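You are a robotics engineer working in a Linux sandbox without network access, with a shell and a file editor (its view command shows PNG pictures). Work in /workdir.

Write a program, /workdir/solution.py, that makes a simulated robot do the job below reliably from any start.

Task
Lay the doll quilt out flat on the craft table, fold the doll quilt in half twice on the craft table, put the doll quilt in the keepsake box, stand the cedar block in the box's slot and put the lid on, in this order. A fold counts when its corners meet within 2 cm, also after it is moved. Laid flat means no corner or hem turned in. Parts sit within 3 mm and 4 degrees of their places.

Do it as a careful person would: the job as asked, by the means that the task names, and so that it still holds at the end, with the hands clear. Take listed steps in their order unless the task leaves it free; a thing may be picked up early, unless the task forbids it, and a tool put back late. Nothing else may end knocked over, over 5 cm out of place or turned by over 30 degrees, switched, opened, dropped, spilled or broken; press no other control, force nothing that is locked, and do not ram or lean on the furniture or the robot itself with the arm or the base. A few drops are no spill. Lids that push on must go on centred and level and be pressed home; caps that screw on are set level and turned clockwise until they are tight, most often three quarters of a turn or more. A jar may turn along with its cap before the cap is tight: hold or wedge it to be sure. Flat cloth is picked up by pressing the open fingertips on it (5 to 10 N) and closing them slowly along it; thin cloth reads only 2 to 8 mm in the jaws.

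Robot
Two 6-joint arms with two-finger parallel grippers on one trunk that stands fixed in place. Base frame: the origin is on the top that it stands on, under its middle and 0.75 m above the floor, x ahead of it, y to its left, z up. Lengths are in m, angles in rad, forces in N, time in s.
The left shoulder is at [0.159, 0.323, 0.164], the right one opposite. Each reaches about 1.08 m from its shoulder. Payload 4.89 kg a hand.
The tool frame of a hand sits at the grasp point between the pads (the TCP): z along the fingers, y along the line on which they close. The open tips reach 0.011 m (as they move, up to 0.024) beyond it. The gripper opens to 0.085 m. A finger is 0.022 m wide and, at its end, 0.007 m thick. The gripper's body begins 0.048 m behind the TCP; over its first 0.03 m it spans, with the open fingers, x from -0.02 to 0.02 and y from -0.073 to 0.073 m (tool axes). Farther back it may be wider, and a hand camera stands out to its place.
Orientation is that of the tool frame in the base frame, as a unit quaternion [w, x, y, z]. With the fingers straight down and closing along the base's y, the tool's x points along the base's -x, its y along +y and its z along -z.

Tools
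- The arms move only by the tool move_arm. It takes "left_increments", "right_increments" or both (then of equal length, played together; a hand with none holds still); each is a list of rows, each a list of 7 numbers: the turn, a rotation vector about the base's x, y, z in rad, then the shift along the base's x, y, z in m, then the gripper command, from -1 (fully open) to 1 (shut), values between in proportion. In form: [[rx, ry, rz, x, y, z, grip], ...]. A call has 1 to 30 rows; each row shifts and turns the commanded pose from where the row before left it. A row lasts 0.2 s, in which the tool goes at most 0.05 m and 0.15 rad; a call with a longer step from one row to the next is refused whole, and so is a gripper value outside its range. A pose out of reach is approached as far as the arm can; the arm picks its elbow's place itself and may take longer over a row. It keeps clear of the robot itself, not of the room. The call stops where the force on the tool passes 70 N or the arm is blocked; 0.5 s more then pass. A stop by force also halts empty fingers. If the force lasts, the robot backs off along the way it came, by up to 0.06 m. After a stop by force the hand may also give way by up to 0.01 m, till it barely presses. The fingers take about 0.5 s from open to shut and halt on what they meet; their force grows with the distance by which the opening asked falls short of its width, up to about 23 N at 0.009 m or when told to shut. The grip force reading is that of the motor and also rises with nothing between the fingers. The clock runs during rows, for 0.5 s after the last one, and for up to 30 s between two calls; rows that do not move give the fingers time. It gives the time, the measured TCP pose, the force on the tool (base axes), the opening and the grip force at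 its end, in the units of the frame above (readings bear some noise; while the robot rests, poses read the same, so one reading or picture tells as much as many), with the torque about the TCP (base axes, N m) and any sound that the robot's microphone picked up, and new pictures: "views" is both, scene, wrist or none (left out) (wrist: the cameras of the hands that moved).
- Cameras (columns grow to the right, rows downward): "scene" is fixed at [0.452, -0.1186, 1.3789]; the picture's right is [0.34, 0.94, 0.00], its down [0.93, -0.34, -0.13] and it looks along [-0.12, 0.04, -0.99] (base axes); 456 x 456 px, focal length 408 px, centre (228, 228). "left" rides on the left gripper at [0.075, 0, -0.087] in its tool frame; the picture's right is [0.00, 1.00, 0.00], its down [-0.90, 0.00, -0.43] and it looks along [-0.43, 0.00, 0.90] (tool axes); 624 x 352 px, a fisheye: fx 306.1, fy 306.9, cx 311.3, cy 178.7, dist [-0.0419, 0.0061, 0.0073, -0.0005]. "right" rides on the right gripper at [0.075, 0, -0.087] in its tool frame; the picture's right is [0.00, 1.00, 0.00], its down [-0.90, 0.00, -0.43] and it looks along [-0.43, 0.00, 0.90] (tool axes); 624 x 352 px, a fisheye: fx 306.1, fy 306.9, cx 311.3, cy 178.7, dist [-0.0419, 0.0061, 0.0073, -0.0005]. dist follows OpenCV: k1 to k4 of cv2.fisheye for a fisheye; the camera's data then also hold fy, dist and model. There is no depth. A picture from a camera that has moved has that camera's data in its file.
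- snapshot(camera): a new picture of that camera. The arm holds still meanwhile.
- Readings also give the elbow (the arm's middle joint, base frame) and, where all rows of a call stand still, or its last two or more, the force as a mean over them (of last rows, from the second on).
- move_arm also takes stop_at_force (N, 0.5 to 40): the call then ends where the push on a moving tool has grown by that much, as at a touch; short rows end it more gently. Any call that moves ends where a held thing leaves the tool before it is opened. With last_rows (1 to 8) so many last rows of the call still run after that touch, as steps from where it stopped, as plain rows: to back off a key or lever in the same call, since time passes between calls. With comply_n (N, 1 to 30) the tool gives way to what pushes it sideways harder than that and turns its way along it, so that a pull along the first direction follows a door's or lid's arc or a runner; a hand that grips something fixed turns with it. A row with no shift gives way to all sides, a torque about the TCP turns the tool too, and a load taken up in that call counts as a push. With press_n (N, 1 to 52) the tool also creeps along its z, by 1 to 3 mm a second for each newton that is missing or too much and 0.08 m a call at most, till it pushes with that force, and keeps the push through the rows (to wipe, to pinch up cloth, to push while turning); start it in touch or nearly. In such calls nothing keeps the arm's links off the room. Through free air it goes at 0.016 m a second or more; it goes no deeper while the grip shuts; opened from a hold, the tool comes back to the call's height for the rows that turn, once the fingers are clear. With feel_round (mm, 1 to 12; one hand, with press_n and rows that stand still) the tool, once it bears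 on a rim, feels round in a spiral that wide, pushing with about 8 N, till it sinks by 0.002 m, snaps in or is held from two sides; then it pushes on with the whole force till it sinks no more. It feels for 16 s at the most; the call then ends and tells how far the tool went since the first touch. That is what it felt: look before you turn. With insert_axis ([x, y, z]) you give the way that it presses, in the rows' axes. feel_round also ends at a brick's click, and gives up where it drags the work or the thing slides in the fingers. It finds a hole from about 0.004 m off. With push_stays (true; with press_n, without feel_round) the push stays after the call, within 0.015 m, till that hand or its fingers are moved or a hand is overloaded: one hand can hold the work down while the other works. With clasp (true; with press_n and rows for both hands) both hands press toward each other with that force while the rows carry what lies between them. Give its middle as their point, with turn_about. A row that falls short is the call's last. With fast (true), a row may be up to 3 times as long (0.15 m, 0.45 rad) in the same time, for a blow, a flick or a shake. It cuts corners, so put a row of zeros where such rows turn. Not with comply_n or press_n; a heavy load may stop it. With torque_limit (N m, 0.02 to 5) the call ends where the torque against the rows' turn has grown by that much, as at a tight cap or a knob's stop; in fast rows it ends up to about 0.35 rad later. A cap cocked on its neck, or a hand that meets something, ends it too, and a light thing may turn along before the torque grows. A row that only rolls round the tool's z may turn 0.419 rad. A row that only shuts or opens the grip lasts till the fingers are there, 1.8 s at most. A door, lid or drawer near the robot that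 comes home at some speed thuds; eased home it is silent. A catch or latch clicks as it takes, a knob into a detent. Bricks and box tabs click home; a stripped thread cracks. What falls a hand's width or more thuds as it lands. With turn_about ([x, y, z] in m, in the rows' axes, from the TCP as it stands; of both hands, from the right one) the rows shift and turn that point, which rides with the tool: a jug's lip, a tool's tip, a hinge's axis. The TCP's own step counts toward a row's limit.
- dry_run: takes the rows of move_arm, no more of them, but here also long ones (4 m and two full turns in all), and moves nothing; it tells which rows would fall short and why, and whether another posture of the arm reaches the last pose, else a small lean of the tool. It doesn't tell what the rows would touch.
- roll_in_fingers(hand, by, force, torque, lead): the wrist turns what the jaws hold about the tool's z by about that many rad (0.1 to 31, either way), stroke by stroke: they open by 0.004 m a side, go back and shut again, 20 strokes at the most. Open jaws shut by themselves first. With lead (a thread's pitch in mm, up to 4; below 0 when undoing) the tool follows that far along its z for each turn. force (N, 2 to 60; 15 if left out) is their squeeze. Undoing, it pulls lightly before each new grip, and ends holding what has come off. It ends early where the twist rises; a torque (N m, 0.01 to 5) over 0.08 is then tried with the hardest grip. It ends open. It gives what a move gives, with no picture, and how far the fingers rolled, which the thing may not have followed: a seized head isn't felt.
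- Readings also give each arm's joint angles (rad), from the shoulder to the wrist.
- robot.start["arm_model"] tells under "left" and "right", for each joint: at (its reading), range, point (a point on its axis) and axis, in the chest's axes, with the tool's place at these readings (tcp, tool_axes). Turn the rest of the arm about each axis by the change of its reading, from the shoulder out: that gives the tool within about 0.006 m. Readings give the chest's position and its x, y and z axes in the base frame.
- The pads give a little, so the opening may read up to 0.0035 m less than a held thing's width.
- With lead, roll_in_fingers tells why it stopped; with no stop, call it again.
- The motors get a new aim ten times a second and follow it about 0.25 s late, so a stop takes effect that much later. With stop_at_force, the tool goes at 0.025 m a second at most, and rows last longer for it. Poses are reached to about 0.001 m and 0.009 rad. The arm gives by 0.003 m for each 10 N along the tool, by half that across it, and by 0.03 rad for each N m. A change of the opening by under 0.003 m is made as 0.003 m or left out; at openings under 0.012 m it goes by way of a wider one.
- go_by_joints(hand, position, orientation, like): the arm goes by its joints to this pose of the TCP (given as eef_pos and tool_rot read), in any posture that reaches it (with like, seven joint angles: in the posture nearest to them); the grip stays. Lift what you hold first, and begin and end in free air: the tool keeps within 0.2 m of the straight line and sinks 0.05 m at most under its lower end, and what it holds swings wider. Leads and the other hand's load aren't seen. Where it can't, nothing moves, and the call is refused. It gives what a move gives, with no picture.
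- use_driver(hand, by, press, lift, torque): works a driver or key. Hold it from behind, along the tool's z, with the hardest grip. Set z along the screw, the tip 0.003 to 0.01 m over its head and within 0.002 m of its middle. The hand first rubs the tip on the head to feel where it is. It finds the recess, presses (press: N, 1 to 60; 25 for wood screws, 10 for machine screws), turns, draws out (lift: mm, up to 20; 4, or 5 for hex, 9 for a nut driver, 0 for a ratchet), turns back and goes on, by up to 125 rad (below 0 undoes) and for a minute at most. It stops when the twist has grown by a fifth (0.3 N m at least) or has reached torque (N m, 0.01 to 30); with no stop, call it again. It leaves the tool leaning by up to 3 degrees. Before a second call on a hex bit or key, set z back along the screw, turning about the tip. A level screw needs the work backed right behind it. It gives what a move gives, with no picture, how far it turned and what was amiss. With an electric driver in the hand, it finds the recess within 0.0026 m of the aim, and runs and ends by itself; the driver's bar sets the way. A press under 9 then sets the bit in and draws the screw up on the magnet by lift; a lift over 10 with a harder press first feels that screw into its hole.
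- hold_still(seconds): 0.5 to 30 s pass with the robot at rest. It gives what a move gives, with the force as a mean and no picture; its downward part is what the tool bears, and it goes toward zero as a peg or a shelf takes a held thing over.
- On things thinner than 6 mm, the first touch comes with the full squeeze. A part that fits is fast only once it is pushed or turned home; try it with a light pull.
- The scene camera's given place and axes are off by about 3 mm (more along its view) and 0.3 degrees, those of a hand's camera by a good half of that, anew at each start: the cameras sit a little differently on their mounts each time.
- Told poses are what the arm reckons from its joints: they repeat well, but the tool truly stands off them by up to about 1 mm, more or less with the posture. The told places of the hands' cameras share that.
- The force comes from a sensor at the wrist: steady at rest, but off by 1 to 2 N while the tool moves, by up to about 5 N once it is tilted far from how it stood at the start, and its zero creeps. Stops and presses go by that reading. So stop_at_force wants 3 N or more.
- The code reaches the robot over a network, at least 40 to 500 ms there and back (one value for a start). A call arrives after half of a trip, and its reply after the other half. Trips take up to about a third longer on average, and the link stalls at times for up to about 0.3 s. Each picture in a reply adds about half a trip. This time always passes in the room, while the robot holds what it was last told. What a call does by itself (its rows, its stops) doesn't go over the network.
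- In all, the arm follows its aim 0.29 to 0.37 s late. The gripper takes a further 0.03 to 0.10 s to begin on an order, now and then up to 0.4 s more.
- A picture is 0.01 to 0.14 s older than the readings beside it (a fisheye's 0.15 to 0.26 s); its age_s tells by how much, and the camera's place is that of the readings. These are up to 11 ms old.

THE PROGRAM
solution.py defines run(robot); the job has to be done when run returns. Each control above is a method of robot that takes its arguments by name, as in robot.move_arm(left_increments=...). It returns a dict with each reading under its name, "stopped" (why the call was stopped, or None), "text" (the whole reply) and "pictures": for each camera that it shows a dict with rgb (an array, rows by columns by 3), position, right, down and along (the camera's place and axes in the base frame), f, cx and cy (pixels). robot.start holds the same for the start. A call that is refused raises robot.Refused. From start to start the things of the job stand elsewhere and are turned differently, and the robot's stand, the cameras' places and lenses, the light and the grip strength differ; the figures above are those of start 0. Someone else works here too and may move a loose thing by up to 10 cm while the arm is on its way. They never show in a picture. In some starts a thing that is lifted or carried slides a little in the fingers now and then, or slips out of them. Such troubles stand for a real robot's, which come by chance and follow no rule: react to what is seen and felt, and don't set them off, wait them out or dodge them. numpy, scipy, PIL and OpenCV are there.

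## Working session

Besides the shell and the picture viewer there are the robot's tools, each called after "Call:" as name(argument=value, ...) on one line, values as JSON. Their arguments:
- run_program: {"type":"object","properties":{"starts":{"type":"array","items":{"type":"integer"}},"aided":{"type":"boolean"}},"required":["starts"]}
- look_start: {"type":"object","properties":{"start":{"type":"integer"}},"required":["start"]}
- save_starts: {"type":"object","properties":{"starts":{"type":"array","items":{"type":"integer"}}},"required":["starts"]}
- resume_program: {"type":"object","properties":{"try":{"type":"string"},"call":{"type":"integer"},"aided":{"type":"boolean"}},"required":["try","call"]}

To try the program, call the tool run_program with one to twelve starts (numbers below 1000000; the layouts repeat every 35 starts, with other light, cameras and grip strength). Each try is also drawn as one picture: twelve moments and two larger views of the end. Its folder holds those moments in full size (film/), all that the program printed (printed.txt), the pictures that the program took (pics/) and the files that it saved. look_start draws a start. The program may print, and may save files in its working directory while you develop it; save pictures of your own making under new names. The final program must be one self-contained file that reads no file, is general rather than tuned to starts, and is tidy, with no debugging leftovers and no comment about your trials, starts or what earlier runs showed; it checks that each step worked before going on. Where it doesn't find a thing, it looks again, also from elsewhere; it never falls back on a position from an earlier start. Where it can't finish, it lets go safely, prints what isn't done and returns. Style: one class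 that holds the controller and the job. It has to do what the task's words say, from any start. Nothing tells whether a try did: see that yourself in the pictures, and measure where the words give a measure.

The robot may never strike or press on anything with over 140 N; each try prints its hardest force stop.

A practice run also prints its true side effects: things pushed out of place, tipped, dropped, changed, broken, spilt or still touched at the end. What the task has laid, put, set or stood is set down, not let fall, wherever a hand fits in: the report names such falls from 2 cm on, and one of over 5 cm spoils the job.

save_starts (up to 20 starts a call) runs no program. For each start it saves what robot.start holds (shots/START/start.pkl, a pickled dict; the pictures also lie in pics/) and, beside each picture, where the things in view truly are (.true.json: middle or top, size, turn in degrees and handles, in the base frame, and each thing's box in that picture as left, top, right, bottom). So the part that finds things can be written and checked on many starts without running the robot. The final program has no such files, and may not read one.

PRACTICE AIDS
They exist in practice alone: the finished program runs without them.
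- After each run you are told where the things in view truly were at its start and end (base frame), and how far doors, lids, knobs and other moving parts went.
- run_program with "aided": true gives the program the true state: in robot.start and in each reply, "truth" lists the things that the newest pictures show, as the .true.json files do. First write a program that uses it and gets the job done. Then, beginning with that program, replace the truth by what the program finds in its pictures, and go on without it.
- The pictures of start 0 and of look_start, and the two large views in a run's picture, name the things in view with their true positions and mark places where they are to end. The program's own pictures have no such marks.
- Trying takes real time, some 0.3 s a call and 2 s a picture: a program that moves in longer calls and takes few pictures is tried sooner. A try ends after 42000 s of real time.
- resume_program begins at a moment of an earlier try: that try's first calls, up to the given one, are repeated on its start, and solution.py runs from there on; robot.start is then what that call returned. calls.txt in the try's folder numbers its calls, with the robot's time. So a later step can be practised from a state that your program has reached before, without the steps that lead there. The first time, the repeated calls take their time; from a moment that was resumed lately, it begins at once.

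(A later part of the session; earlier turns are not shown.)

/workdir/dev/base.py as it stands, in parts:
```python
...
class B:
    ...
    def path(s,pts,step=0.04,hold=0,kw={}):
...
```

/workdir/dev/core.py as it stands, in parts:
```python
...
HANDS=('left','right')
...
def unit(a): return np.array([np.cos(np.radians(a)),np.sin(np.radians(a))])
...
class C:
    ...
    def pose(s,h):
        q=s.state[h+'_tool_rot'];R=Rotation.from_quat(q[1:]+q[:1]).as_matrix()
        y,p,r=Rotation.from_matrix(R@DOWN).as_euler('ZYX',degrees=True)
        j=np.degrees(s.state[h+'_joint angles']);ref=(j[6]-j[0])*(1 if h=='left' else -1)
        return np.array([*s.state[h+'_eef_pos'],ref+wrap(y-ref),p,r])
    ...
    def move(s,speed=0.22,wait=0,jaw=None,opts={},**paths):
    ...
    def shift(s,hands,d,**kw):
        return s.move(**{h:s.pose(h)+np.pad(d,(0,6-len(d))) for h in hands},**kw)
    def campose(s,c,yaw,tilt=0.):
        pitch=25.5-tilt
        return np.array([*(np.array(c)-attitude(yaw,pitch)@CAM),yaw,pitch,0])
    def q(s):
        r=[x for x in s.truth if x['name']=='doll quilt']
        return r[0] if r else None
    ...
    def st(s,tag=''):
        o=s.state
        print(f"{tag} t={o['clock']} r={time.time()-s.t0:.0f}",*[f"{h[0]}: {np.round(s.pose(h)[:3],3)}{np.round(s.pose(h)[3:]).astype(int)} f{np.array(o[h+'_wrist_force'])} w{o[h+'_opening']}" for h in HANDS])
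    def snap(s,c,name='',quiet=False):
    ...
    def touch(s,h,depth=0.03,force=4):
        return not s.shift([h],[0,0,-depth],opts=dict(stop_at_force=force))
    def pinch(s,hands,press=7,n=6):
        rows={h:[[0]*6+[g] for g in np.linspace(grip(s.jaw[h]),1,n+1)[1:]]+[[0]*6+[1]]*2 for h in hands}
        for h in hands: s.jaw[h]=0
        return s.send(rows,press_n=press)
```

View /workdir/viz/a.png

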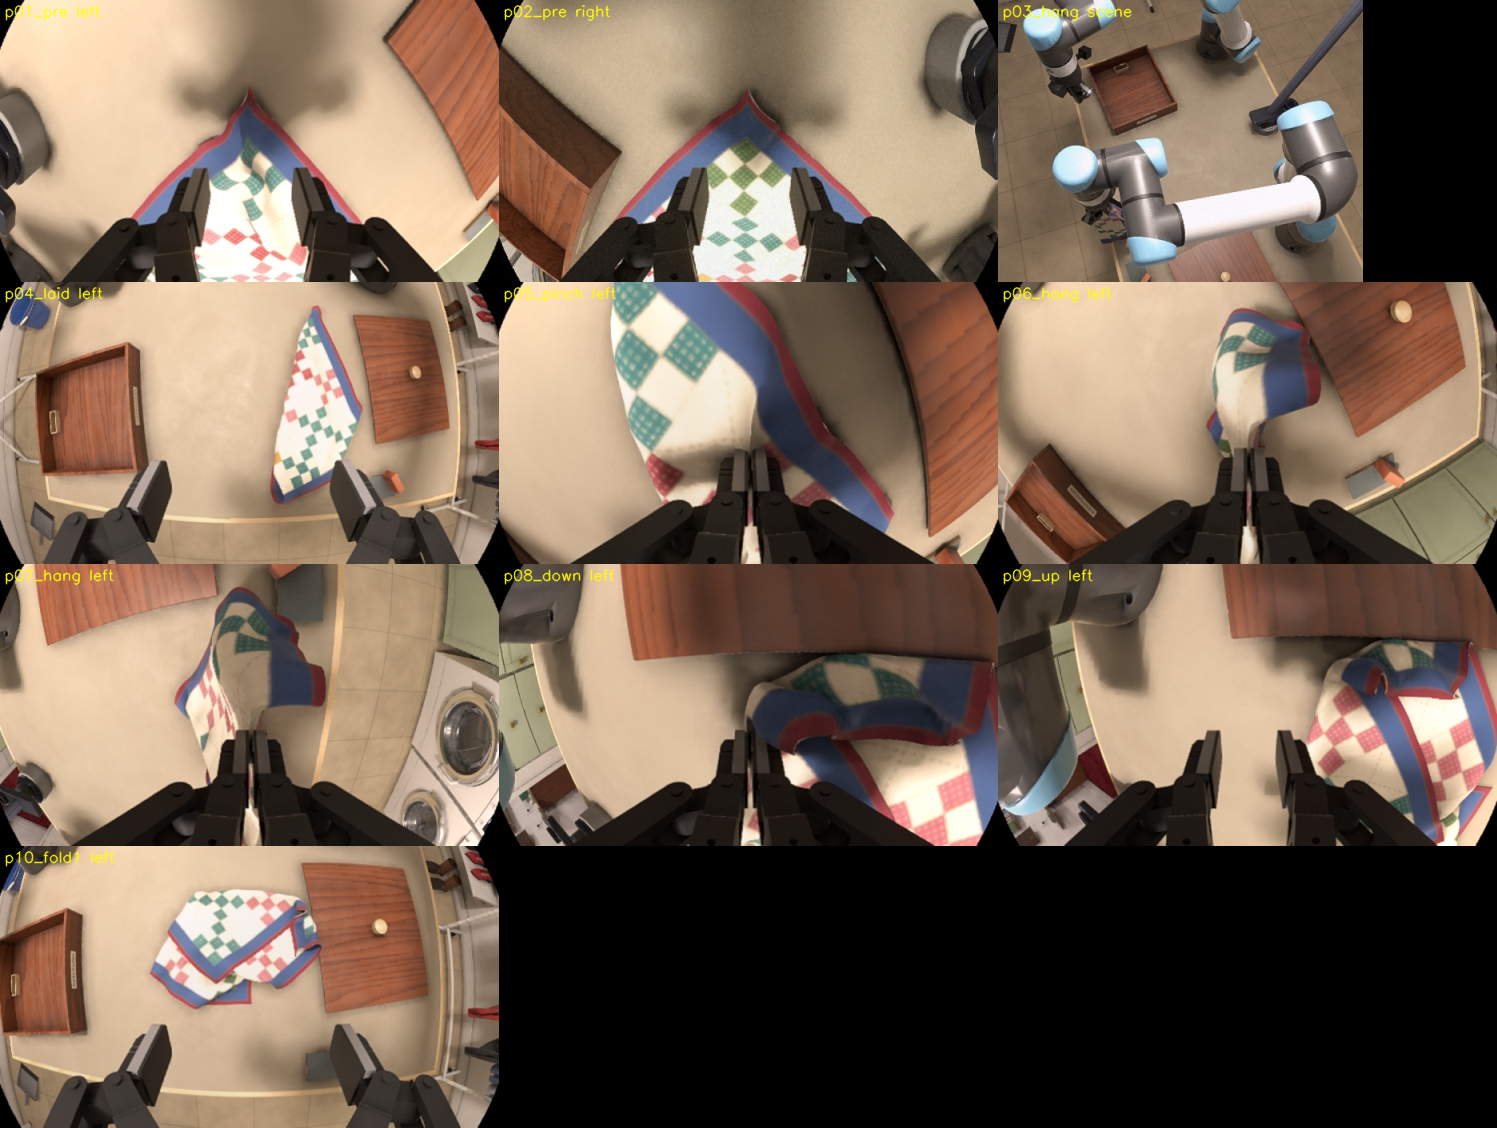

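```bash
cd /workdir && ls && cat dev/core.py
```

```text
dev
pics
runs
shots
solution.py
start0
viz
import numpy as np, pickle, os, time, cv2
from scipy.spatial.transform import Rotation
np.set_printoptions(precision=3,suppress=True,linewidth=200)
HANDS=('left','right')
DOWN=np.diag([-1.,1,-1])
CAM=np.array([0.075,0,-0.087])
def attitude(yaw,pitch=0.,roll=0.):
    return Rotation.from_euler('ZYX',[yaw,pitch,roll],degrees=True).as_matrix()@DOWN
def grip(w): return 1.0 if w<=0 else float(np.clip(1-2*w/0.085,-1,1))
def wrap(a,period=360.): return (a+period/2)%period-period/2
def unit(a): return np.array([np.cos(np.radians(a)),np.sin(np.radians(a))])
def bearing(v): return float(np.degrees(np.arctan2(v[1],v[0])))
def project(pic,P):
    d=np.asarray(P,float)-pic['position']
    x,y,z=d@pic['right'],d@pic['down'],d@pic['along']
    if pic.get('model')=='fisheye':
        r=np.hypot(x,y)+1e-12; t=np.arctan2(r,z); k=pic['dist']; t2=t*t
        s=t*(1+t2*(k[0]+t2*(k[1]+t2*(k[2]+t2*k[3]))))/r
    else: s=1/np.maximum(z,1e-6)
    return np.stack([pic['cx']+pic['f']*x*s-0.5,pic['cy']+pic.get('fy',pic['f'])*y*s-0.5],-1)
def rays(pic,uv):
    uv=np.asarray(uv,float)+0.5
    x=(uv[...,0]-pic['cx'])/pic['f'];y=(uv[...,1]-pic['cy'])/pic.get('fy',pic['f'])
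    z=np.ones_like(x)
    if pic.get('model')=='fisheye':
        r=np.hypot(x,y)+1e-12;t=r.copy();k=pic['dist']
        for _ in range(6):
            t2=t*t;t=r/(1+t2*(k[0]+t2*(k[1]+t2*(k[2]+t2*k[3]))))
        x,y,z=x*np.sin(t)/r,y*np.sin(t)/r,np.cos(t)
    d=x[...,None]*pic['right']+y[...,None]*pic['down']+z[...,None]*pic['along']
    return d/np.linalg.norm(d,axis=-1,keepdims=True)
def onplane(pic,uv,z):
    d=rays(pic,uv);return pic['position']+d*((z-pic['position'][2])/d[...,2])[...,None]
def ortho(pic,c,half,res,z=0.,img=None):
    hx,hy=(half,half) if np.isscalar(half) else half
    xs=c[0]+np.arange(-hx,hx,res);ys=c[1]+np.arange(-hy,hy,res)
    X,Y=np.meshgrid(xs,ys,indexing='ij')
    uv=project(pic,np.stack([X,Y,np.full_like(X,z)],-1)).astype(np.float32)
    return cv2.remap(pic['rgb'] if img is None else img,uv[...,0],uv[...,1],cv2.INTER_CUBIC)
class C:
    def __init__(s,r):
        s.robot=r;s.state=r.start;s.n=0;s.t0=time.time();s.truth=r.start.get('truth')
        if 'left_opening' not in s.state: s.state=r.hold_still(seconds=0.5)
        s.jaw={h:(0. if s.state[h+'_opening']<0.012 else s.state[h+'_opening']) for h in HANDS}
    def heading(s,h,p):
        side=1 if h=='left' else -1
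        d=np.array(p[:2])-[0.06,0.42*side]
        return bearing(d)+side*np.degrees(np.arcsin(min(1,0.133/np.linalg.norm(d))))
    def yaw_for(s,h,p,yaw,period=360.):
        hd=s.heading(h,p);return hd+wrap(yaw-hd,period)
    def pose(s,h):
        q=s.state[h+'_tool_rot'];R=Rotation.from_quat(q[1:]+q[:1]).as_matrix()
        y,p,r=Rotation.from_matrix(R@DOWN).as_euler('ZYX',degrees=True)
        j=np.degrees(s.state[h+'_joint angles']);ref=(j[6]-j[0])*(1 if h=='left' else -1)
        return np.array([*s.state[h+'_eef_pos'],ref+wrap(y-ref),p,r])
    def send(s,rows,**kw):
        n=len(next(iter(rows.values())))
        for i in range(0,n,30):
            s.state=s.robot.move_arm(**{h+'_increments':[[float(x) for x in r] for r in v[i:i+30]] for h,v in rows.items()},**kw)
            if s.state.get('truth'): s.truth=s.state['truth']
            for l in s.state['text'].split('\n'):
                if 'reach' in l or 'sound' in l or 'heard' in l: print('   !',l)
            if s.state['stopped']:
                if 'as was asked' not in s.state['stopped']: print('   stopped',s.state['stopped'][:110])
                return False
        return True
    def move(s,speed=0.22,wait=0,jaw=None,opts={},**paths):
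        paths={h:np.atleast_2d(np.array(v,float)) for h,v in paths.items()}
        paths={h:np.vstack([s.pose(h),np.pad(v,((0,0),(0,6-v.shape[1])))]) for h,v in paths.items()}
        for h in paths:
            if jaw is not None: s.jaw[h]=jaw
        cost=np.max([np.maximum(np.linalg.norm(np.diff(v[:,:3],axis=0),axis=1)/(0.2*speed),np.linalg.norm(np.diff(v[:,3:],axis=0),axis=1)/7.5) for v in paths.values()],axis=0)
        rows={}
        for h,v in paths.items():
            P=[v[0]]
            for a,b,c in zip(v[:-1],v[1:],cost):
                n=max(1,int(np.ceil(c)));P+=[a+(b-a)*k/n for k in range(1,n+1)]
            P+=[P[-1]]*wait
            rows[h]=[[*Rotation.from_matrix(attitude(*b[3:])@attitude(*a[3:]).T).as_rotvec(),*(b-a)[:3],grip(s.jaw[h])] for a,b in zip(P[:-1],P[1:])]
        return s.send(rows,**opts)
    def shift(s,hands,d,**kw):
        return s.move(**{h:s.pose(h)+np.pad(d,(0,6-len(d))) for h in hands},**kw)
    def campose(s,c,yaw,tilt=0.):
        pitch=25.5-tilt
        return np.array([*(np.array(c)-attitude(yaw,pitch)@CAM),yaw,pitch,0])
    def q(s):
        r=[x for x in s.truth if x['name']=='doll quilt']
        return r[0] if r else None
    def T(s,name):
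        r=[x for x in s.truth if x['name']==name]
        return r[-1] if r else None
    def st(s,tag=''):
        o=s.state
        print(f"{tag} t={o['clock']} r={time.time()-s.t0:.0f}",*[f"{h[0]}: {np.round(s.pose(h)[:3],3)}{np.round(s.pose(h)[3:]).astype(int)} f{np.array(o[h+'_wrist_force'])} w{o[h+'_opening']}" for h in HANDS])
    def snap(s,c,name='',quiet=False):
        o=s.robot.snapshot(camera=c)
        if o.get('truth'): s.truth=o['truth']
        s.n+=1
        o['pose']={h:s.pose(h) for h in HANDS};o['jaw']={h:s.state[h+'_opening'] for h in HANDS}
        pickle.dump(o,open(f'p{s.n:02d}_{name}.pkl','wb'))
        q=s.q() if s.truth else None
        if q and not quiet: print(s.n,name,c,q['own_corners'],q['lies_open'],q['top_z'],{k:v for k,v in q.items() if k not in('name','centre','corners','own_corners','lies_open','top_z')})
        return o['pictures'][c]
    def touch(s,h,depth=0.03,force=4):
        return not s.shift([h],[0,0,-depth],opts=dict(stop_at_force=force))
    def pinch(s,hands,press=7,n=6):
        rows={h:[[0]*6+[g] for g in np.linspace(grip(s.jaw[h]),1,n+1)[1:]]+[[0]*6+[1]]*2 for h in hands}
        for h in hands: s.jaw[h]=0
        return s.send(rows,press_n=press)
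```

```bash
cd /workdir && cat solution.py && cat dev/show.py dev/grid.py dev/mont.py dev/data.py && ls runs | tail -30 && ls dev
```

```text
import sys;sys.path.insert(0,'/workdir/dev')
from core import *
def pair(c,phi,w,z,yaws,roll=0):
    # c centre, phi lay direction, left hand at larger y
    n=unit(phi+90); n=n if n[1]>0 else -n
    return dict(left=[*(c+n*w),z,*yaws[0]],right=[*(c-n*w),z,*yaws[1]])
def cat(*ps): return {h:[p[h] for p in ps] for h in HANDS}
def run(robot):
    b=C(robot)
    c=np.array(b.q()['own_corners'])
    pl=c[2,:2]+0.035*unit(-45);pr=c[3,:2]+0.035*unit(45)
    b.move(left=[*pl,0.1,-45],right=[*pr,0.1,45],jaw=0.045)
    b.snap('left','pre');b.snap('right','pre')
    b.move(left=[*pl,0.03,-45],right=[*pr,0.03,45],speed=0.1)
    b.send({h:[[0]*6+[grip(0.045)]]*3 for h in HANDS},press_n=7)
    b.pinch(HANDS);b.st('pinched')
    y=0.08;w=0.15;Y=[[-45],[45]]
    P=lambda x,z:pair(np.array([x,y]),180,w,z,Y)
    b.move(**cat(P(0.3,0.2),P(0.6,0.43)));b.st()
    for k in range(3):
        w+=0.003
        b.move(**P(0.62,0.43),wait=2);b.st()
    b.snap('scene','hang')
    w=0.155
    b.move(**cat(P(0.62,0.39),P(0.54,0.33),P(0.26,0.04),P(0.24,0.03)),speed=0.15);b.st()
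    b.shift(HANDS,[0,0,0],jaw=0.05,wait=2)
    b.shift(HANDS,[0,0,0.1])
    b.move(left=b.campose([0.48,y,0.5],0),right=[0.35,-0.35,0.3,45],jaw=0.085)
    b.snap('left','laid');b.st()
    c=np.array(b.q()['own_corners'])[:,:2]
    ml=(c[1]+c[2])/2;mr=(c[0]+c[3])/2;u=(ml-mr)/np.linalg.norm(ml-mr);a=bearing(u)
    pl=ml-u*0.022;pr=mr+u*0.022
    b.move(left=[*pl,0.1,a-180],right=[*pr,0.1,a],jaw=0.045)
    b.move(left=[*pl,0.03,a-180],right=[*pr,0.03,a],speed=0.1)
    b.send({h:[[0]*6+[grip(0.045)]]*3 for h in HANDS},press_n=7)
    b.pinch(HANDS);b.st('pinched');b.snap('left','pinch')
    b.shift(HANDS,[0,0,0.21],speed=0.15);b.st();b.snap('left','hang')
    x0=(pl+pr)[0]/2;y=(pl+pr)[1]/2;w=np.linalg.norm(pl-pr)/2
    def Q(x,z,t): return pair(np.array([x,y]),180,w,z,[[-90,0,-t],[90,0,t]])
    b.move(**Q(0.56,0.235,0));b.snap('left','hang')
    b.move(**cat(Q(0.54,0.205,0),Q(0.47,0.16,10),Q(0.33,0.035,25),Q(0.31,0.03,25)),speed=0.12);b.st()
    b.snap('left','down')
    b.shift(HANDS,[0,0,0],jaw=0.03,wait=2)
    b.shift(HANDS,[-0.03,0,0.08],speed=0.1)
    b.snap('left','up')
    b.move(left=b.campose([0.48,y,0.45],0),right=[0.35,-0.35,0.3,45],jaw=0.085)
    b.snap('left','fold1');b.st()
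import sys,glob,pickle,os
sys.path.insert(0,'/workdir/dev')
from mont import *
run=sorted(glob.glob(f'/workdir/runs/{sys.argv[1]}*'))[-1] if sys.argv[1]!='last' else sorted(glob.glob('/workdir/runs/*'))[-1]
cols=int(sys.argv[2]) if len(sys.argv)>2 else 3
sc=float(sys.argv[3]) if len(sys.argv)>3 else 1
fs=sorted(glob.glob(run+'/p*.pkl'))
if len(sys.argv)>4: fs=[f for f in fs if int(os.path.basename(f)[1:].split('_')[0]) in [int(x) for x in sys.argv[4].split(',')]]
ims=[];lab=[]
for f in fs:
    o=pickle.load(open(f,'rb'))
    for c,p in o['pictures'].items():
        im=p['rgb'][:,:,::-1].copy()
        if c=='scene': im=im[52:404]
        ims.append(im);lab.append(os.path.basename(f)[:-4]+' '+c)
cv2.imwrite('/workdir/viz/a.png',mont(ims,cols,sc,lab))
import sys,glob,pickle,os,re
sys.path.insert(0,'/workdir/dev')
from mont import *
# grid.py RUN pattern cols scale
runs=sorted(glob.glob(f'/workdir/runs/{sys.argv[1]}*'),key=lambda d:int(re.search(r'start(\d+)',d).group(1)))
ims=[];lab=[]
for run in runs:
  for f in sorted(glob.glob(run+'/p*.pkl')):
    if not re.search(sys.argv[2],os.path.basename(f)): continue
    o=pickle.load(open(f,'rb'))
    for c,p in o['pictures'].items():
        im=p['rgb'][:,:,::-1].copy()
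        if c=='scene': im=im[52:404]
        elif len(sys.argv)>5: im=im[:,int(sys.argv[5]):-int(sys.argv[5])]
        ims.append(im);lab.append(run.split('start')[1]+' '+os.path.basename(f)[:-4])
cv2.imwrite('/workdir/viz/a.png',mont(ims,int(sys.argv[3]),float(sys.argv[4]),lab))
import cv2,numpy as np,sys
def mont(ims,cols,scale=1.0,labels=None):
    out=[]
    for i,im in enumerate(ims):
        im=cv2.resize(im,None,fx=scale,fy=scale,interpolation=cv2.INTER_AREA if scale<1 else cv2.INTER_CUBIC)
        if labels: cv2.putText(im,str(labels[i]),(4,16),0,0.5,(0,255,255),1,cv2.LINE_AA)
        out.append(im)
    H=max(i.shape[0] for i in out);W=max(i.shape[1] for i in out)
    rows=(len(out)+cols-1)//cols
    M=np.zeros((rows*H,cols*W,3),np.uint8)
    for i,im in enumerate(out):
        r,c=divmod(i,cols);M[r*H:r*H+im.shape[0],c*W:c*W+im.shape[1]]=im
    return M
import sys,glob,pickle,os
sys.path.insert(0,'/workdir/dev')
from core import *
from mont import *
def sv(i,n):
    d=glob.glob(f'/workdir/runs/00[89]_start{i}')+glob.glob(f'/workdir/runs/010_start{i}')
    o=pickle.load(open(glob.glob(d[0]+f'/p{n:02d}*.pkl')[0],'rb'))
    return next(iter(o['pictures'].values())),o
def svT(i):
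    T={}
    for n in range(1,10):
        for x in sv(i,n)[1]['truth']:
            T[x['name']+('' if 'centre' in x else ' top')]=x
    return T
009_start16
009_start17
009_start18
009_start19
009_start20
009_start21
009_start22
009_start23
010_start24
010_start25
010_start26
010_start27
010_start28
010_start29
010_start30
010_start31
010_start32
010_start33
010_start34
011_start31
012_start101
012_start136
012_start171
012_start206
012_start241
012_start276
012_start31
012_start66
013_start31
014_start31
__pycache__
base.py
core.py
data.py
grid.py
mont.py
show.py
```

```bash
cd /workdir && python dev/show.py 014 3 0.7 && cat runs/014_start31/printed.txt && cat shots/0/*.true.json shots/0/pics/*scene*.true.json 2>/dev/null | head -150
```

```text
1 pre left [[0.545, -0.128, 0.001], [0.433, 0.199, 0.002], [0.174, 0.221, 0.001], [0.179, -0.122, 0.01]] 0.83 0.033 {}
2 pre right [[0.545, -0.128, 0.001], [0.433, 0.199, 0.002], [0.174, 0.221, 0.001], [0.179, -0.122, 0.01]] 0.83 0.033 {}
pinched t=41.2 r=18 l: [0.199 0.196 0.026][-45   0   0] f[-5.6  2.1 30.6] w0.0027 r: [ 0.204 -0.098  0.025][45  0  0] f[-0.2  0.5  4.4] w0.0
 t=44.9 r=28 l: [0.6   0.231 0.429][-45   0   0] f[ 0.1  0.8 -1.3] w0.0027 r: [ 0.6   -0.07   0.429][45  0  0] f[-0.3  0.2 -1. ] w0.0
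 t=46.3 r=31 l: [0.62  0.233 0.43 ][-45   0   0] f[-0.1 -0.3  0.2] w0.0027 r: [ 0.62  -0.073  0.43 ][45  0  0] f[-0.3  0.2 -1. ] w0.0
 t=47.7 r=35 l: [0.621 0.236 0.43 ][-45   0   0] f[-0.6 -0.2 -0.4] w0.0027 r: [ 0.62  -0.076  0.43 ][45  0  0] f[-1.2  0.2 -1.1] w0.0
 t=49.2 r=38 l: [0.619 0.239 0.43 ][-45   0   0] f[-0.1  0.3 -1.3] w0.0027 r: [ 0.619 -0.079  0.43 ][45  0  0] f[-0.3  0.7 -1.4] w0.0
3 hang scene [[0.596, 0.13, 0.001], [0.578, 0.266, 0.083], [0.595, 0.263, 0.416], [0.57, 0.183, 0.1]] 0.13 0.422 {}
 t=54.5 r=54 l: [0.24  0.235 0.03 ][-45   0   0] f[0.8 0.1 0.8] w0.0032 r: [ 0.24  -0.075  0.031][45  0  0] f[ 0.5  0.6 -0.2] w0.0
4 laid left [[0.537, 0.138, 0.001], [0.49, 0.272, 0.001], [0.204, 0.242, 0.009], [0.483, 0.229, 0.001]] 0.39 0.051 {}
 t=60.6 r=62 l: [0.51  0.079 0.388][ 0 26  0] f[ 0.9 -1.2 -1.6] w0.0853 r: [ 0.35  -0.35   0.301][45  0  0] f[-0.1  0.5 -1.1] w0.0853
pinched t=71.1 r=85 l: [0.367 0.248 0.026][-24   0   0] f[ 0.3 -0.5  6.5] w0.0019 r: [0.491 0.192 0.028][156   0   0] f[-1.6  1.3  7.2] w0.0019
5 pinch left [[0.537, 0.138, 0.001], [0.487, 0.271, 0.001], [0.213, 0.257, 0.009], [0.483, 0.227, 0.001]] 0.34 0.049 {}
 t=73.6 r=95 l: [0.367 0.248 0.235][-24   0   0] f[0.1 0.1 0.3] w0.0019 r: [0.49  0.192 0.234][156   0   0] f[-0.1  0.1 -0.7] w0.0019
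6 hang left [[0.507, 0.161, 0.001], [0.483, 0.229, 0.038], [0.33, 0.324, 0.104], [0.48, 0.228, 0.001]] 0.18 0.224 {}
7 hang left [[0.522, 0.143, 0.001], [0.584, 0.18, 0.036], [0.604, 0.333, 0.095], [0.523, 0.237, 0.001]] 0.19 0.224 {}
 t=80.7 r=123 l: [0.31  0.288 0.03 ][-90   0 -25] f[ 1.6 -0.7 -0.9] w0.0019 r: [0.309 0.153 0.03 ][90  0 25] f[-0.6 -0.5 -1.7] w0.0019
8 down left [[0.493, 0.132, 0.001], [0.466, 0.164, 0.025], [0.413, 0.31, 0.002], [0.505, 0.227, 0.001]] 0.38 0.041 {}
9 up left [[0.495, 0.133, 0.001], [0.469, 0.164, 0.024], [0.417, 0.31, 0.002], [0.505, 0.227, 0.001]] 0.39 0.039 {}
10 fold1 left [[0.495, 0.133, 0.001], [0.469, 0.164, 0.024], [0.417, 0.31, 0.002], [0.505, 0.227, 0.001]] 0.39 0.039 {}
 t=88.4 r=138 l: [0.51  0.221 0.338][ 0 26  0] f[ 1.3 -0.5 -1.9] w0.0853 r: [ 0.35  -0.349  0.299][45  0  0] f[-0.6  0.1 -0.4] w0.0848
{"time_s": 0.0, "things": [{"name": "doll quilt", "centre": [0.434, 0.053, 0.027], "corners": [[0.37, 0.082, 0.033], [0.398, -0.046, 0.001], [0.514, 0.002, 0.024], [0.468, 0.172, 0.025]], "top_z": 0.08, "own_corners": [[0.446, 0.027, 0.001], [0.497, 0.159, 0.026], [0.468, 0.172, 0.025], [0.398, -0.046, 0.001]], "lies_open": 0.19, "box": [241, 237, 310, 286]}, {"name": "craft table", "top": [0.34, 0.05, 0.0], "size": [1.19, 0.79], "yaw": 90.0}, {"name": "keepsake box", "top": [0.542, -0.246, 0.006], "size": [0.25, 0.25], "yaw": 162.0}, {"name": "keepsake box", "centre": [0.536, -0.264, 0.032], "size": [0.266, 0.306, 0.064], "yaw": 162.0, "tilt": 0, "foot_top_z": [0.0, 0.064], "box": [144, 278, 243, 368]}, {"name": "cedar block", "centre": [0.68, 0.33, 0.03], "size": [0.05, 0.018, 0.044], "yaw": 50.0, "tilt": 0, "foot_top_z": [0.008, 0.052], "box": [369, 294, 390, 304]}, {"name": "keepsake box lid", "centre": [0.406, 0.433, 0.022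], "size": [0.266, 0.306, 0.044], "yaw": 106.0, "tilt": 0, "foot_top_z": [0.0, 0.044], "box": [315, 155, 432, 271]}]}
```

View /workdir/start0/pics/000_scene.png

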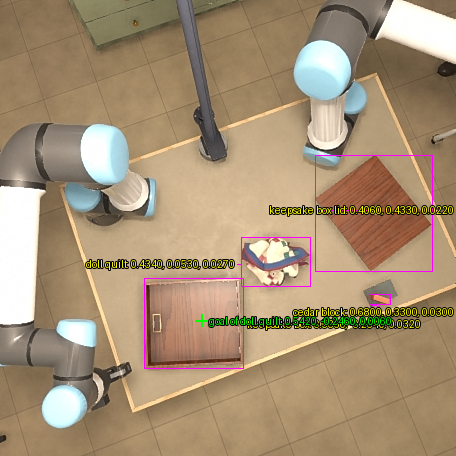

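View /workdir/viz/a.png

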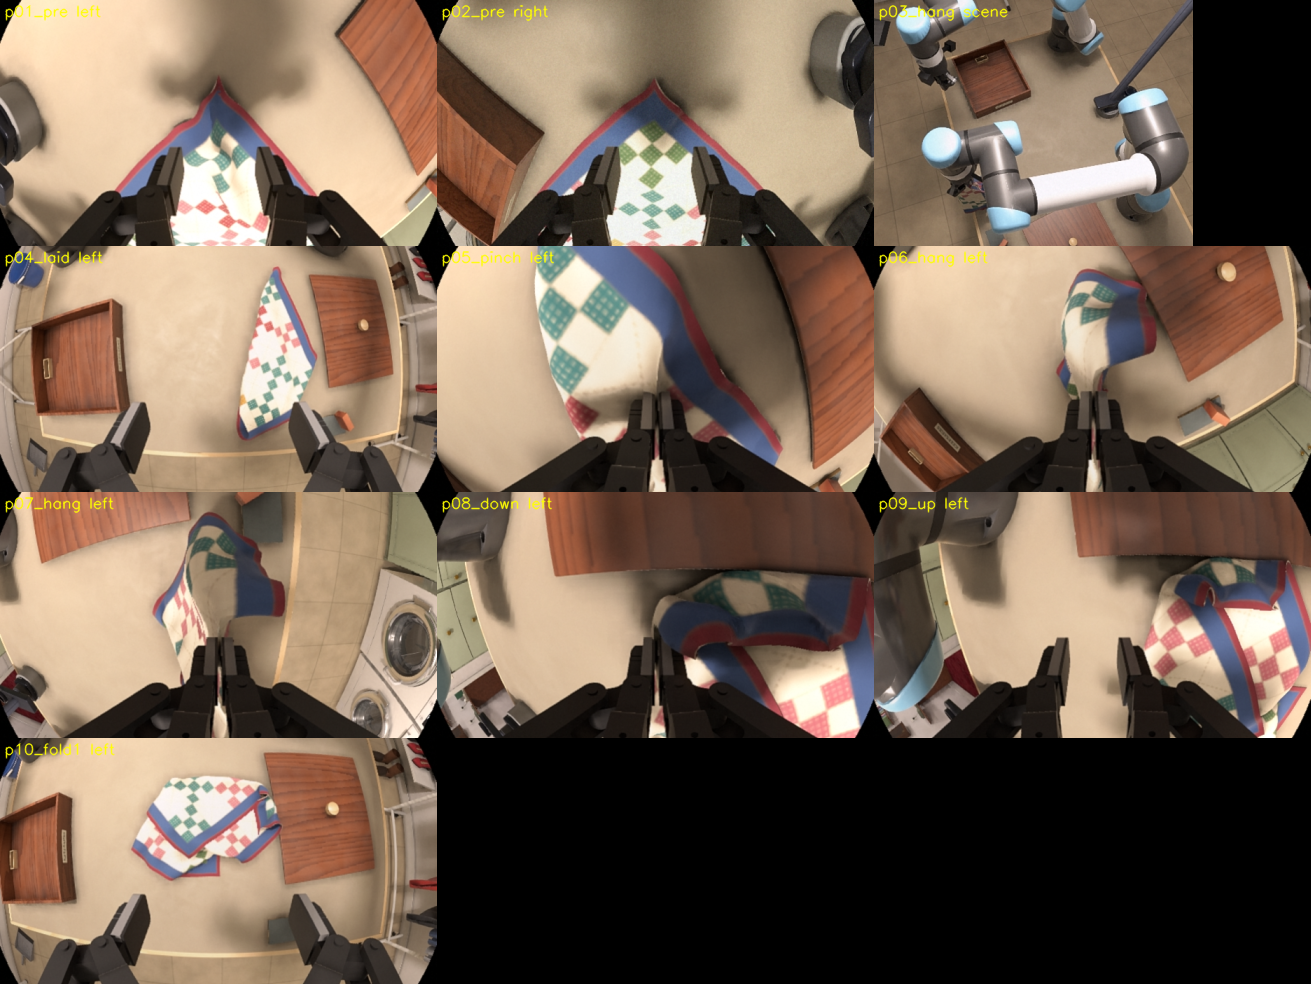

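```bash
cd /workdir && cat runs/014_start31/calls.txt | cut -c1-220 | sed -n 12,32p; cat runs/006*/calls.txt | cut -c1-200 | head -30; cat runs/006*/printed.txt | cut -c1-200 | head -30
```

```text
12 27.7 s move_arm
13 30.4 s move_arm
14 30.5 s snapshot
15 33.7 s move_arm
16 33.9 s snapshot
17 34.2 s snapshot
18 36.0 s move_arm
19 37.4 s move_arm
20 41.2 s move_arm
21 44.9 s move_arm
22 46.3 s move_arm
23 47.7 s move_arm
24 49.2 s move_arm
25 49.3 s snapshot
26 54.5 s move_arm
27 56.3 s move_arm
28 57.7 s move_arm
29 60.6 s move_arm
30 60.8 s snapshot
31 64.8 s move_arm
32 66.4 s move_arm
1 3.9 s move_arm
2 5.8 s move_arm
3 7.0 s move_arm
4 8.5 s move_arm
5 8.7 s snapshot
6 12.5 s move_arm
7 12.6 s snapshot
8 13.8 s move_arm
9 13.9 s snapshot
10 14.9 s move_arm
11 16.9 s move_arm
12 18.0 s move_arm
13 21.2 s move_arm
14 22.3 s move_arm
15 24.1 s move_arm
16 24.2 s snapshot
17 32.6 s move_arm
18 32.8 s snapshot
19 34.6 s move_arm
20 34.8 s snapshot
21 35.9 s move_arm
22 37.9 s move_arm
23 39.0 s move_arm
24 40.0 s move_arm
25 41.1 s move_arm
26 43.0 s move_arm
27 43.1 s snapshot
28 47.5 s move_arm
29 47.6 s snapshot
30 48.8 s move_arm
   stopped stopped in row 1 (left hand): the force on the tool changed by as much as was asked; the commanded pose now li
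touch A t=8.5 real=8 l: p[0.488 0.21  0.024] f[-0.8 -0.5  1.8] w0.0451 g0.0 r: p[ 0.549 -0.35   0.3  ] f[0.  0.2 0.2] w0.0853 g0.1
1 Atouch left [[0.492, 0.048, 0.001], [0.572, 0.166, 0.016], [0.515, 0.236, 0.001], [0.388, 0.005, 0.005]] 0.31 0.056 {}
pinch t=12.5 real=19 l: p[0.487 0.21  0.026] f[ 0.7 -0.1  5.6] w0.0024 g24.5 r: p[ 0.549 -0.35   0.3  ] f[ 0.  -0.1 -0.2] w0.0853 g0.1
2 Apinch left [[0.492, 0.048, 0.001], [0.572, 0.166, 0.015], [0.506, 0.229, 0.021], [0.387, 0.004, 0.005]] 0.3 0.056 {}
lift t=13.8 real=24 l: p[0.487 0.21  0.068] f[0.4 0.  0.5] w0.0024 g24.7 r: p[ 0.549 -0.35   0.3  ] f[0.1 0.1 0.1] w0.0853 g0.2
3 Alift left [[0.492, 0.048, 0.001], [0.572, 0.166, 0.016], [0.505, 0.229, 0.063], [0.382, 0.004, 0.003]] 0.29 0.063 {}
   stopped stopped in row 1 (left hand): the force on the tool changed by as much as was asked; the commanded pose now li
touch B t=24.1 real=40 l: p[0.475 0.212 0.018] f[ 0.1 -0.5  4.3] w0.0689 g1.0 r: p[ 0.549 -0.35   0.3  ] f[-0.2  0.  -0.3] w0.0853 g0.1
4 Btouch left [[0.492, 0.048, 0.001], [0.572, 0.166, 0.016], [0.509, 0.242, 0.001], [0.383, 0.004, 0.003]] 0.31 0.056 {}
pinch t=32.6 real=61 l: p[0.474 0.212 0.026] f[ 1.4 -0.7  5.5] w0.0035 g3.5 r: p[ 0.549 -0.35   0.3  ] f[ 0.3  0.1 -0.1] w0.0853 g0.1
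5 Bpinch left [[0.492, 0.048, 0.001], [0.572, 0.166, 0.015], [0.484, 0.217, 0.0], [0.349, 0.007, 0.001]] 0.32 0.056 {}
lift t=34.6 real=69 l: p[0.473 0.212 0.068] f[ 0.3 -0.1 -0.7] w0.0027 g28.5 r: p[ 0.549 -0.35   0.3  ] f[0.2 0.1 0.2] w0.0853 g0.1
6 Blift left [[0.492, 0.048, 0.001], [0.572, 0.166, 0.014], [0.493, 0.213, 0.032], [0.346, 0.009, 0.001]] 0.31 0.078 {}
   stopped stopped in row 1 (left hand): the force on the tool changed by as much as was asked; the commanded pose now li
touch C t=43.0 real=87 l: p[0.495 0.21  0.017] f[-0.1  0.1  2.6] w0.0705 g0.5 r: p[ 0.549 -0.35   0.3  ] f[0.  0.2 0. ] w0.0853 g0.1
7 Ctouch left [[0.492, 0.048, 0.001], [0.572, 0.166, 0.015], [0.51, 0.232, 0.001], [0.346, 0.008, 0.001]] 0.33 0.056 {}
pinch t=47.5 real=102 l: p[0.496 0.209 0.026] f[-0.6  0.4  7.7] w0.0035 g28.5 r: p[ 0.549 -0.35   0.3  ] f[ 0.1  0.1 -0.3] w0.0853 g0.0
8 Cpinch left [[0.492, 0.048, 0.001], [0.572, 0.165, 0.017], [0.474, 0.235, 0.005], [0.313, 0.035, 0.001]] 0.33 0.056 {}
lift t=48.8 real=108 l: p[0.495 0.21  0.067] f[-0.3 -1.  -0.3] w0.0035 g28.7 r: p[ 0.549 -0.35   0.3  ] f[-0.3  0.3 -0.1] w0.0853 g0.1
9 Clift left [[0.492, 0.048, 0.001], [0.573, 0.166, 0.016], [0.473, 0.236, 0.047], [0.309, 0.042, 0.001]] 0.32 0.08 {}
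   stopped stopped in row 1 (left hand): the force on the tool changed by as much as was asked; the commanded pose now li
touch D t=59.3 real=130 l: p[0.472 0.227 0.021] f[-0.6  0.5  2.3] w0.0707 g0.9 r: p[ 0.549 -0.35   0.3  ] f[0.  0.1 0. ] w0.0853 g0.1
10 Dtouch left [[0.492, 0.048, 0.001], [0.573, 0.166, 0.017], [0.511, 0.268, 0.001], [0.31, 0.041, 0.001]] 0.35 0.056 {}
pinch t=67.8 real=159 l: p[0.472 0.227 0.028] f[ 1.9 -1.1  6.7] w0.0041 g5.7 r: p[ 0.549 -0.35   0.3  ] f[ 0.2  0.  -0.2] w0.0853 g0.1
11 Dpinch left [[0.492, 0.048, 0.001], [0.573, 0.166, 0.016], [0.489, 0.275, 0.05], [0.306, 0.05, 0.001]] 0.32 0.056 {}
lift t=69.2 real=164 l: p[0.47  0.228 0.068] f[ 0.4 -0.5 -0.5] w0.0041 g4.6 r: p[ 0.549 -0.35   0.3  ] f[ 0.   0.2 -0.2] w0.0853 g0.0
12 Dlift left [[0.492, 0.048, 0.001], [0.573, 0.166, 0.016], [0.513, 0.264, 0.087], [0.305, 0.057, 0.001]] 0.32 0.088 {}
```

```bash
cd /workdir && cat > solution.py <<'EOF'
import sys;sys.path.insert(0,'/workdir/dev')
from core import *
def pair(c,phi,w,z,yaws,roll=0):
    n=unit(phi+90); n=n if n[1]>0 else -n
    return dict(left=[*(c+n*w),z,*yaws[0]],right=[*(c-n*w),z,*yaws[1]])
def cat(*ps): return {h:[p[h] for p in ps] for h in HANDS}
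def grab(b,h,p,yaw,w=0.045,n=6):
    for k in range(3):
        b.move(**{h:[*p,0.045,yaw]},jaw=w,speed=0.15)
        b.touch(h)
        z=b.pose(h)[2];f=b.state[h+'_wrist_force']
        b.pinch([h],n=n)
        print(h,'touch',round(z,4),f,'->',round(b.pose(h)[2],4),b.state[h+'_wrist_force'],b.state[h+'_opening'],b.state['clock'])
        b.snap(h,'pinch',True)
        if b.state[h+'_opening']>0.0008: return True
        b.shift([h],[0,0,0.02])
def run(robot):
    b=C(robot)
    c=np.array(b.q()['own_corners'])
    pl=c[2,:2]+0.035*unit(-45);pr=c[3,:2]+0.035*unit(45)
    b.move(left=[*pl,0.1,-45],right=[*pr,0.1,45],jaw=0.045)
    grab(b,'right',pr,45);grab(b,'left',pl,-45)
    y=0.08;w=0.15;Y=[[-45],[45]]
    P=lambda x,z:pair(np.array([x,y]),180,w,z,Y)
    b.move(**cat(P(0.3,0.2),P(0.6,0.43)));b.st()
    for k in range(5):
        w+=0.003
        b.move(**P(0.62,0.43),wait=3);b.st()
        if b.state['left_wrist_force'][1]-b.state['right_wrist_force'][1]<-3: break
    b.snap('scene','hang')
    w-=0.002
    b.move(**cat(P(0.62,0.39),P(0.54,0.33),P(0.26,0.04),P(0.24,0.03)),speed=0.15);b.st()
    b.shift(HANDS,[0,0,0],jaw=0.05,wait=2)
    b.shift(HANDS,[0,0,0.1])
    b.move(left=b.campose([0.48,y,0.5],0),right=[0.35,-0.35,0.3,45],jaw=0.085)
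    b.snap('left','laid');b.st()
EOF
```

```text
(no output)
```

Call:
resume_program(try="012_start31", call=14, aided=true)

```text
start 31: the program ran to its end; ended at 65 s after 17 calls; force stops 0; side effects: none; picture: runs/015_start31/film.png
truly, at the start (base frame, m): doll quilt middle [0.408, 0.044, 0.021], its own corners [[0.422, 0.023, 0.001], [0.496, 0.139, 0.018], [0.42, 0.165, 0.001], [0.329, -0.071, 0.002]], 26% lying open; craft table top [0.29, 0.1, 0.0], turned 90.0 degrees; keepsake box top [0.452, -0.285, 0.006], turned -174.0 degrees; keepsake box middle [0.454, -0.303, 0.032], turned -174.0 degrees; cedar block middle [0.608, 0.41, 0.03], turned 37.0 degrees; keepsake box lid middle [0.354, 0.48, 0.022], turned -83.0 degrees; cedar block board middle [0.624, 0.384, 0.004], turned 94.0 degrees
truly, at the end (base frame, m): doll quilt middle [0.388, 0.072, 0.005], its own corners [[0.57, -0.109, 0.001], [0.504, 0.237, 0.002], [0.215, 0.261, 0.005], [0.212, -0.104, 0.001]], 82% lying open; craft table top [0.29, 0.1, 0.0], turned 90.0 degrees; keepsake box top [0.452, -0.285, 0.006], turned -174.0 degrees; keepsake box middle [0.454, -0.303, 0.032], turned -174.0 degrees; cedar block middle [0.608, 0.41, 0.03], turned 37.0 degrees; keepsake box lid middle [0.354, 0.48, 0.022], turned -83.0 degrees
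right touch 0.0234 [-1.1, -0.1, 1.6] -> 0.0253 [-5.3, -3.7, 25.7] 0.0019 39.5
left touch 0.0234 [0.6, -0.2, 2.2] -> 0.0259 [0.1, -1.8, 1.3] 0.0024 46.9
 t=50.8 r=50 l: [0.599 0.23  0.431][-45   0   0] f[ 0.4 -4.5 -0.4] w0.0027 r: [ 0.599 -0.071  0.431][45  0  0] f[ 0.4  4.2 -1.3] w0.0019
 t=52.5 r=54 l: [0.62  0.232 0.429][-45   0   0] f[-1.1 -6.8  0. ] w0.0027 r: [ 0.62  -0.072  0.43 ][45  0  0] f[-0.6  6.9 -0.2] w0.0024
3 hang scene [[0.582, -0.059, 0.067], [0.632, 0.245, 0.098], [0.608, 0.263, 0.422], [0.598, -0.099, 0.419]] 0.15 0.422 {}
 t=57.8 r=69 l: [0.242 0.232 0.03 ][-45   0   0] f[-0.3 -5.8  0.3] w0.0027 r: [ 0.242 -0.071  0.03 ][45  0  0] f[ 0.4  5.9 -0.6] w0.0024
4 laid left [[0.57, -0.109, 0.001], [0.504, 0.237, 0.002], [0.215, 0.261, 0.005], [0.212, -0.104, 0.001]] 0.82 0.031 {}
 t=64.8 r=81 l: [0.511 0.079 0.389][ 0 26  0] f[ 1.  -0.2 -1.5] w0.0853 r: [ 0.351 -0.35   0.3  ][45  0  0] f[-0.4 -0.4 -0.7] w0.0853
```

```bash
cd /workdir && python dev/show.py 015 2 1
```

```text
(no output)
```

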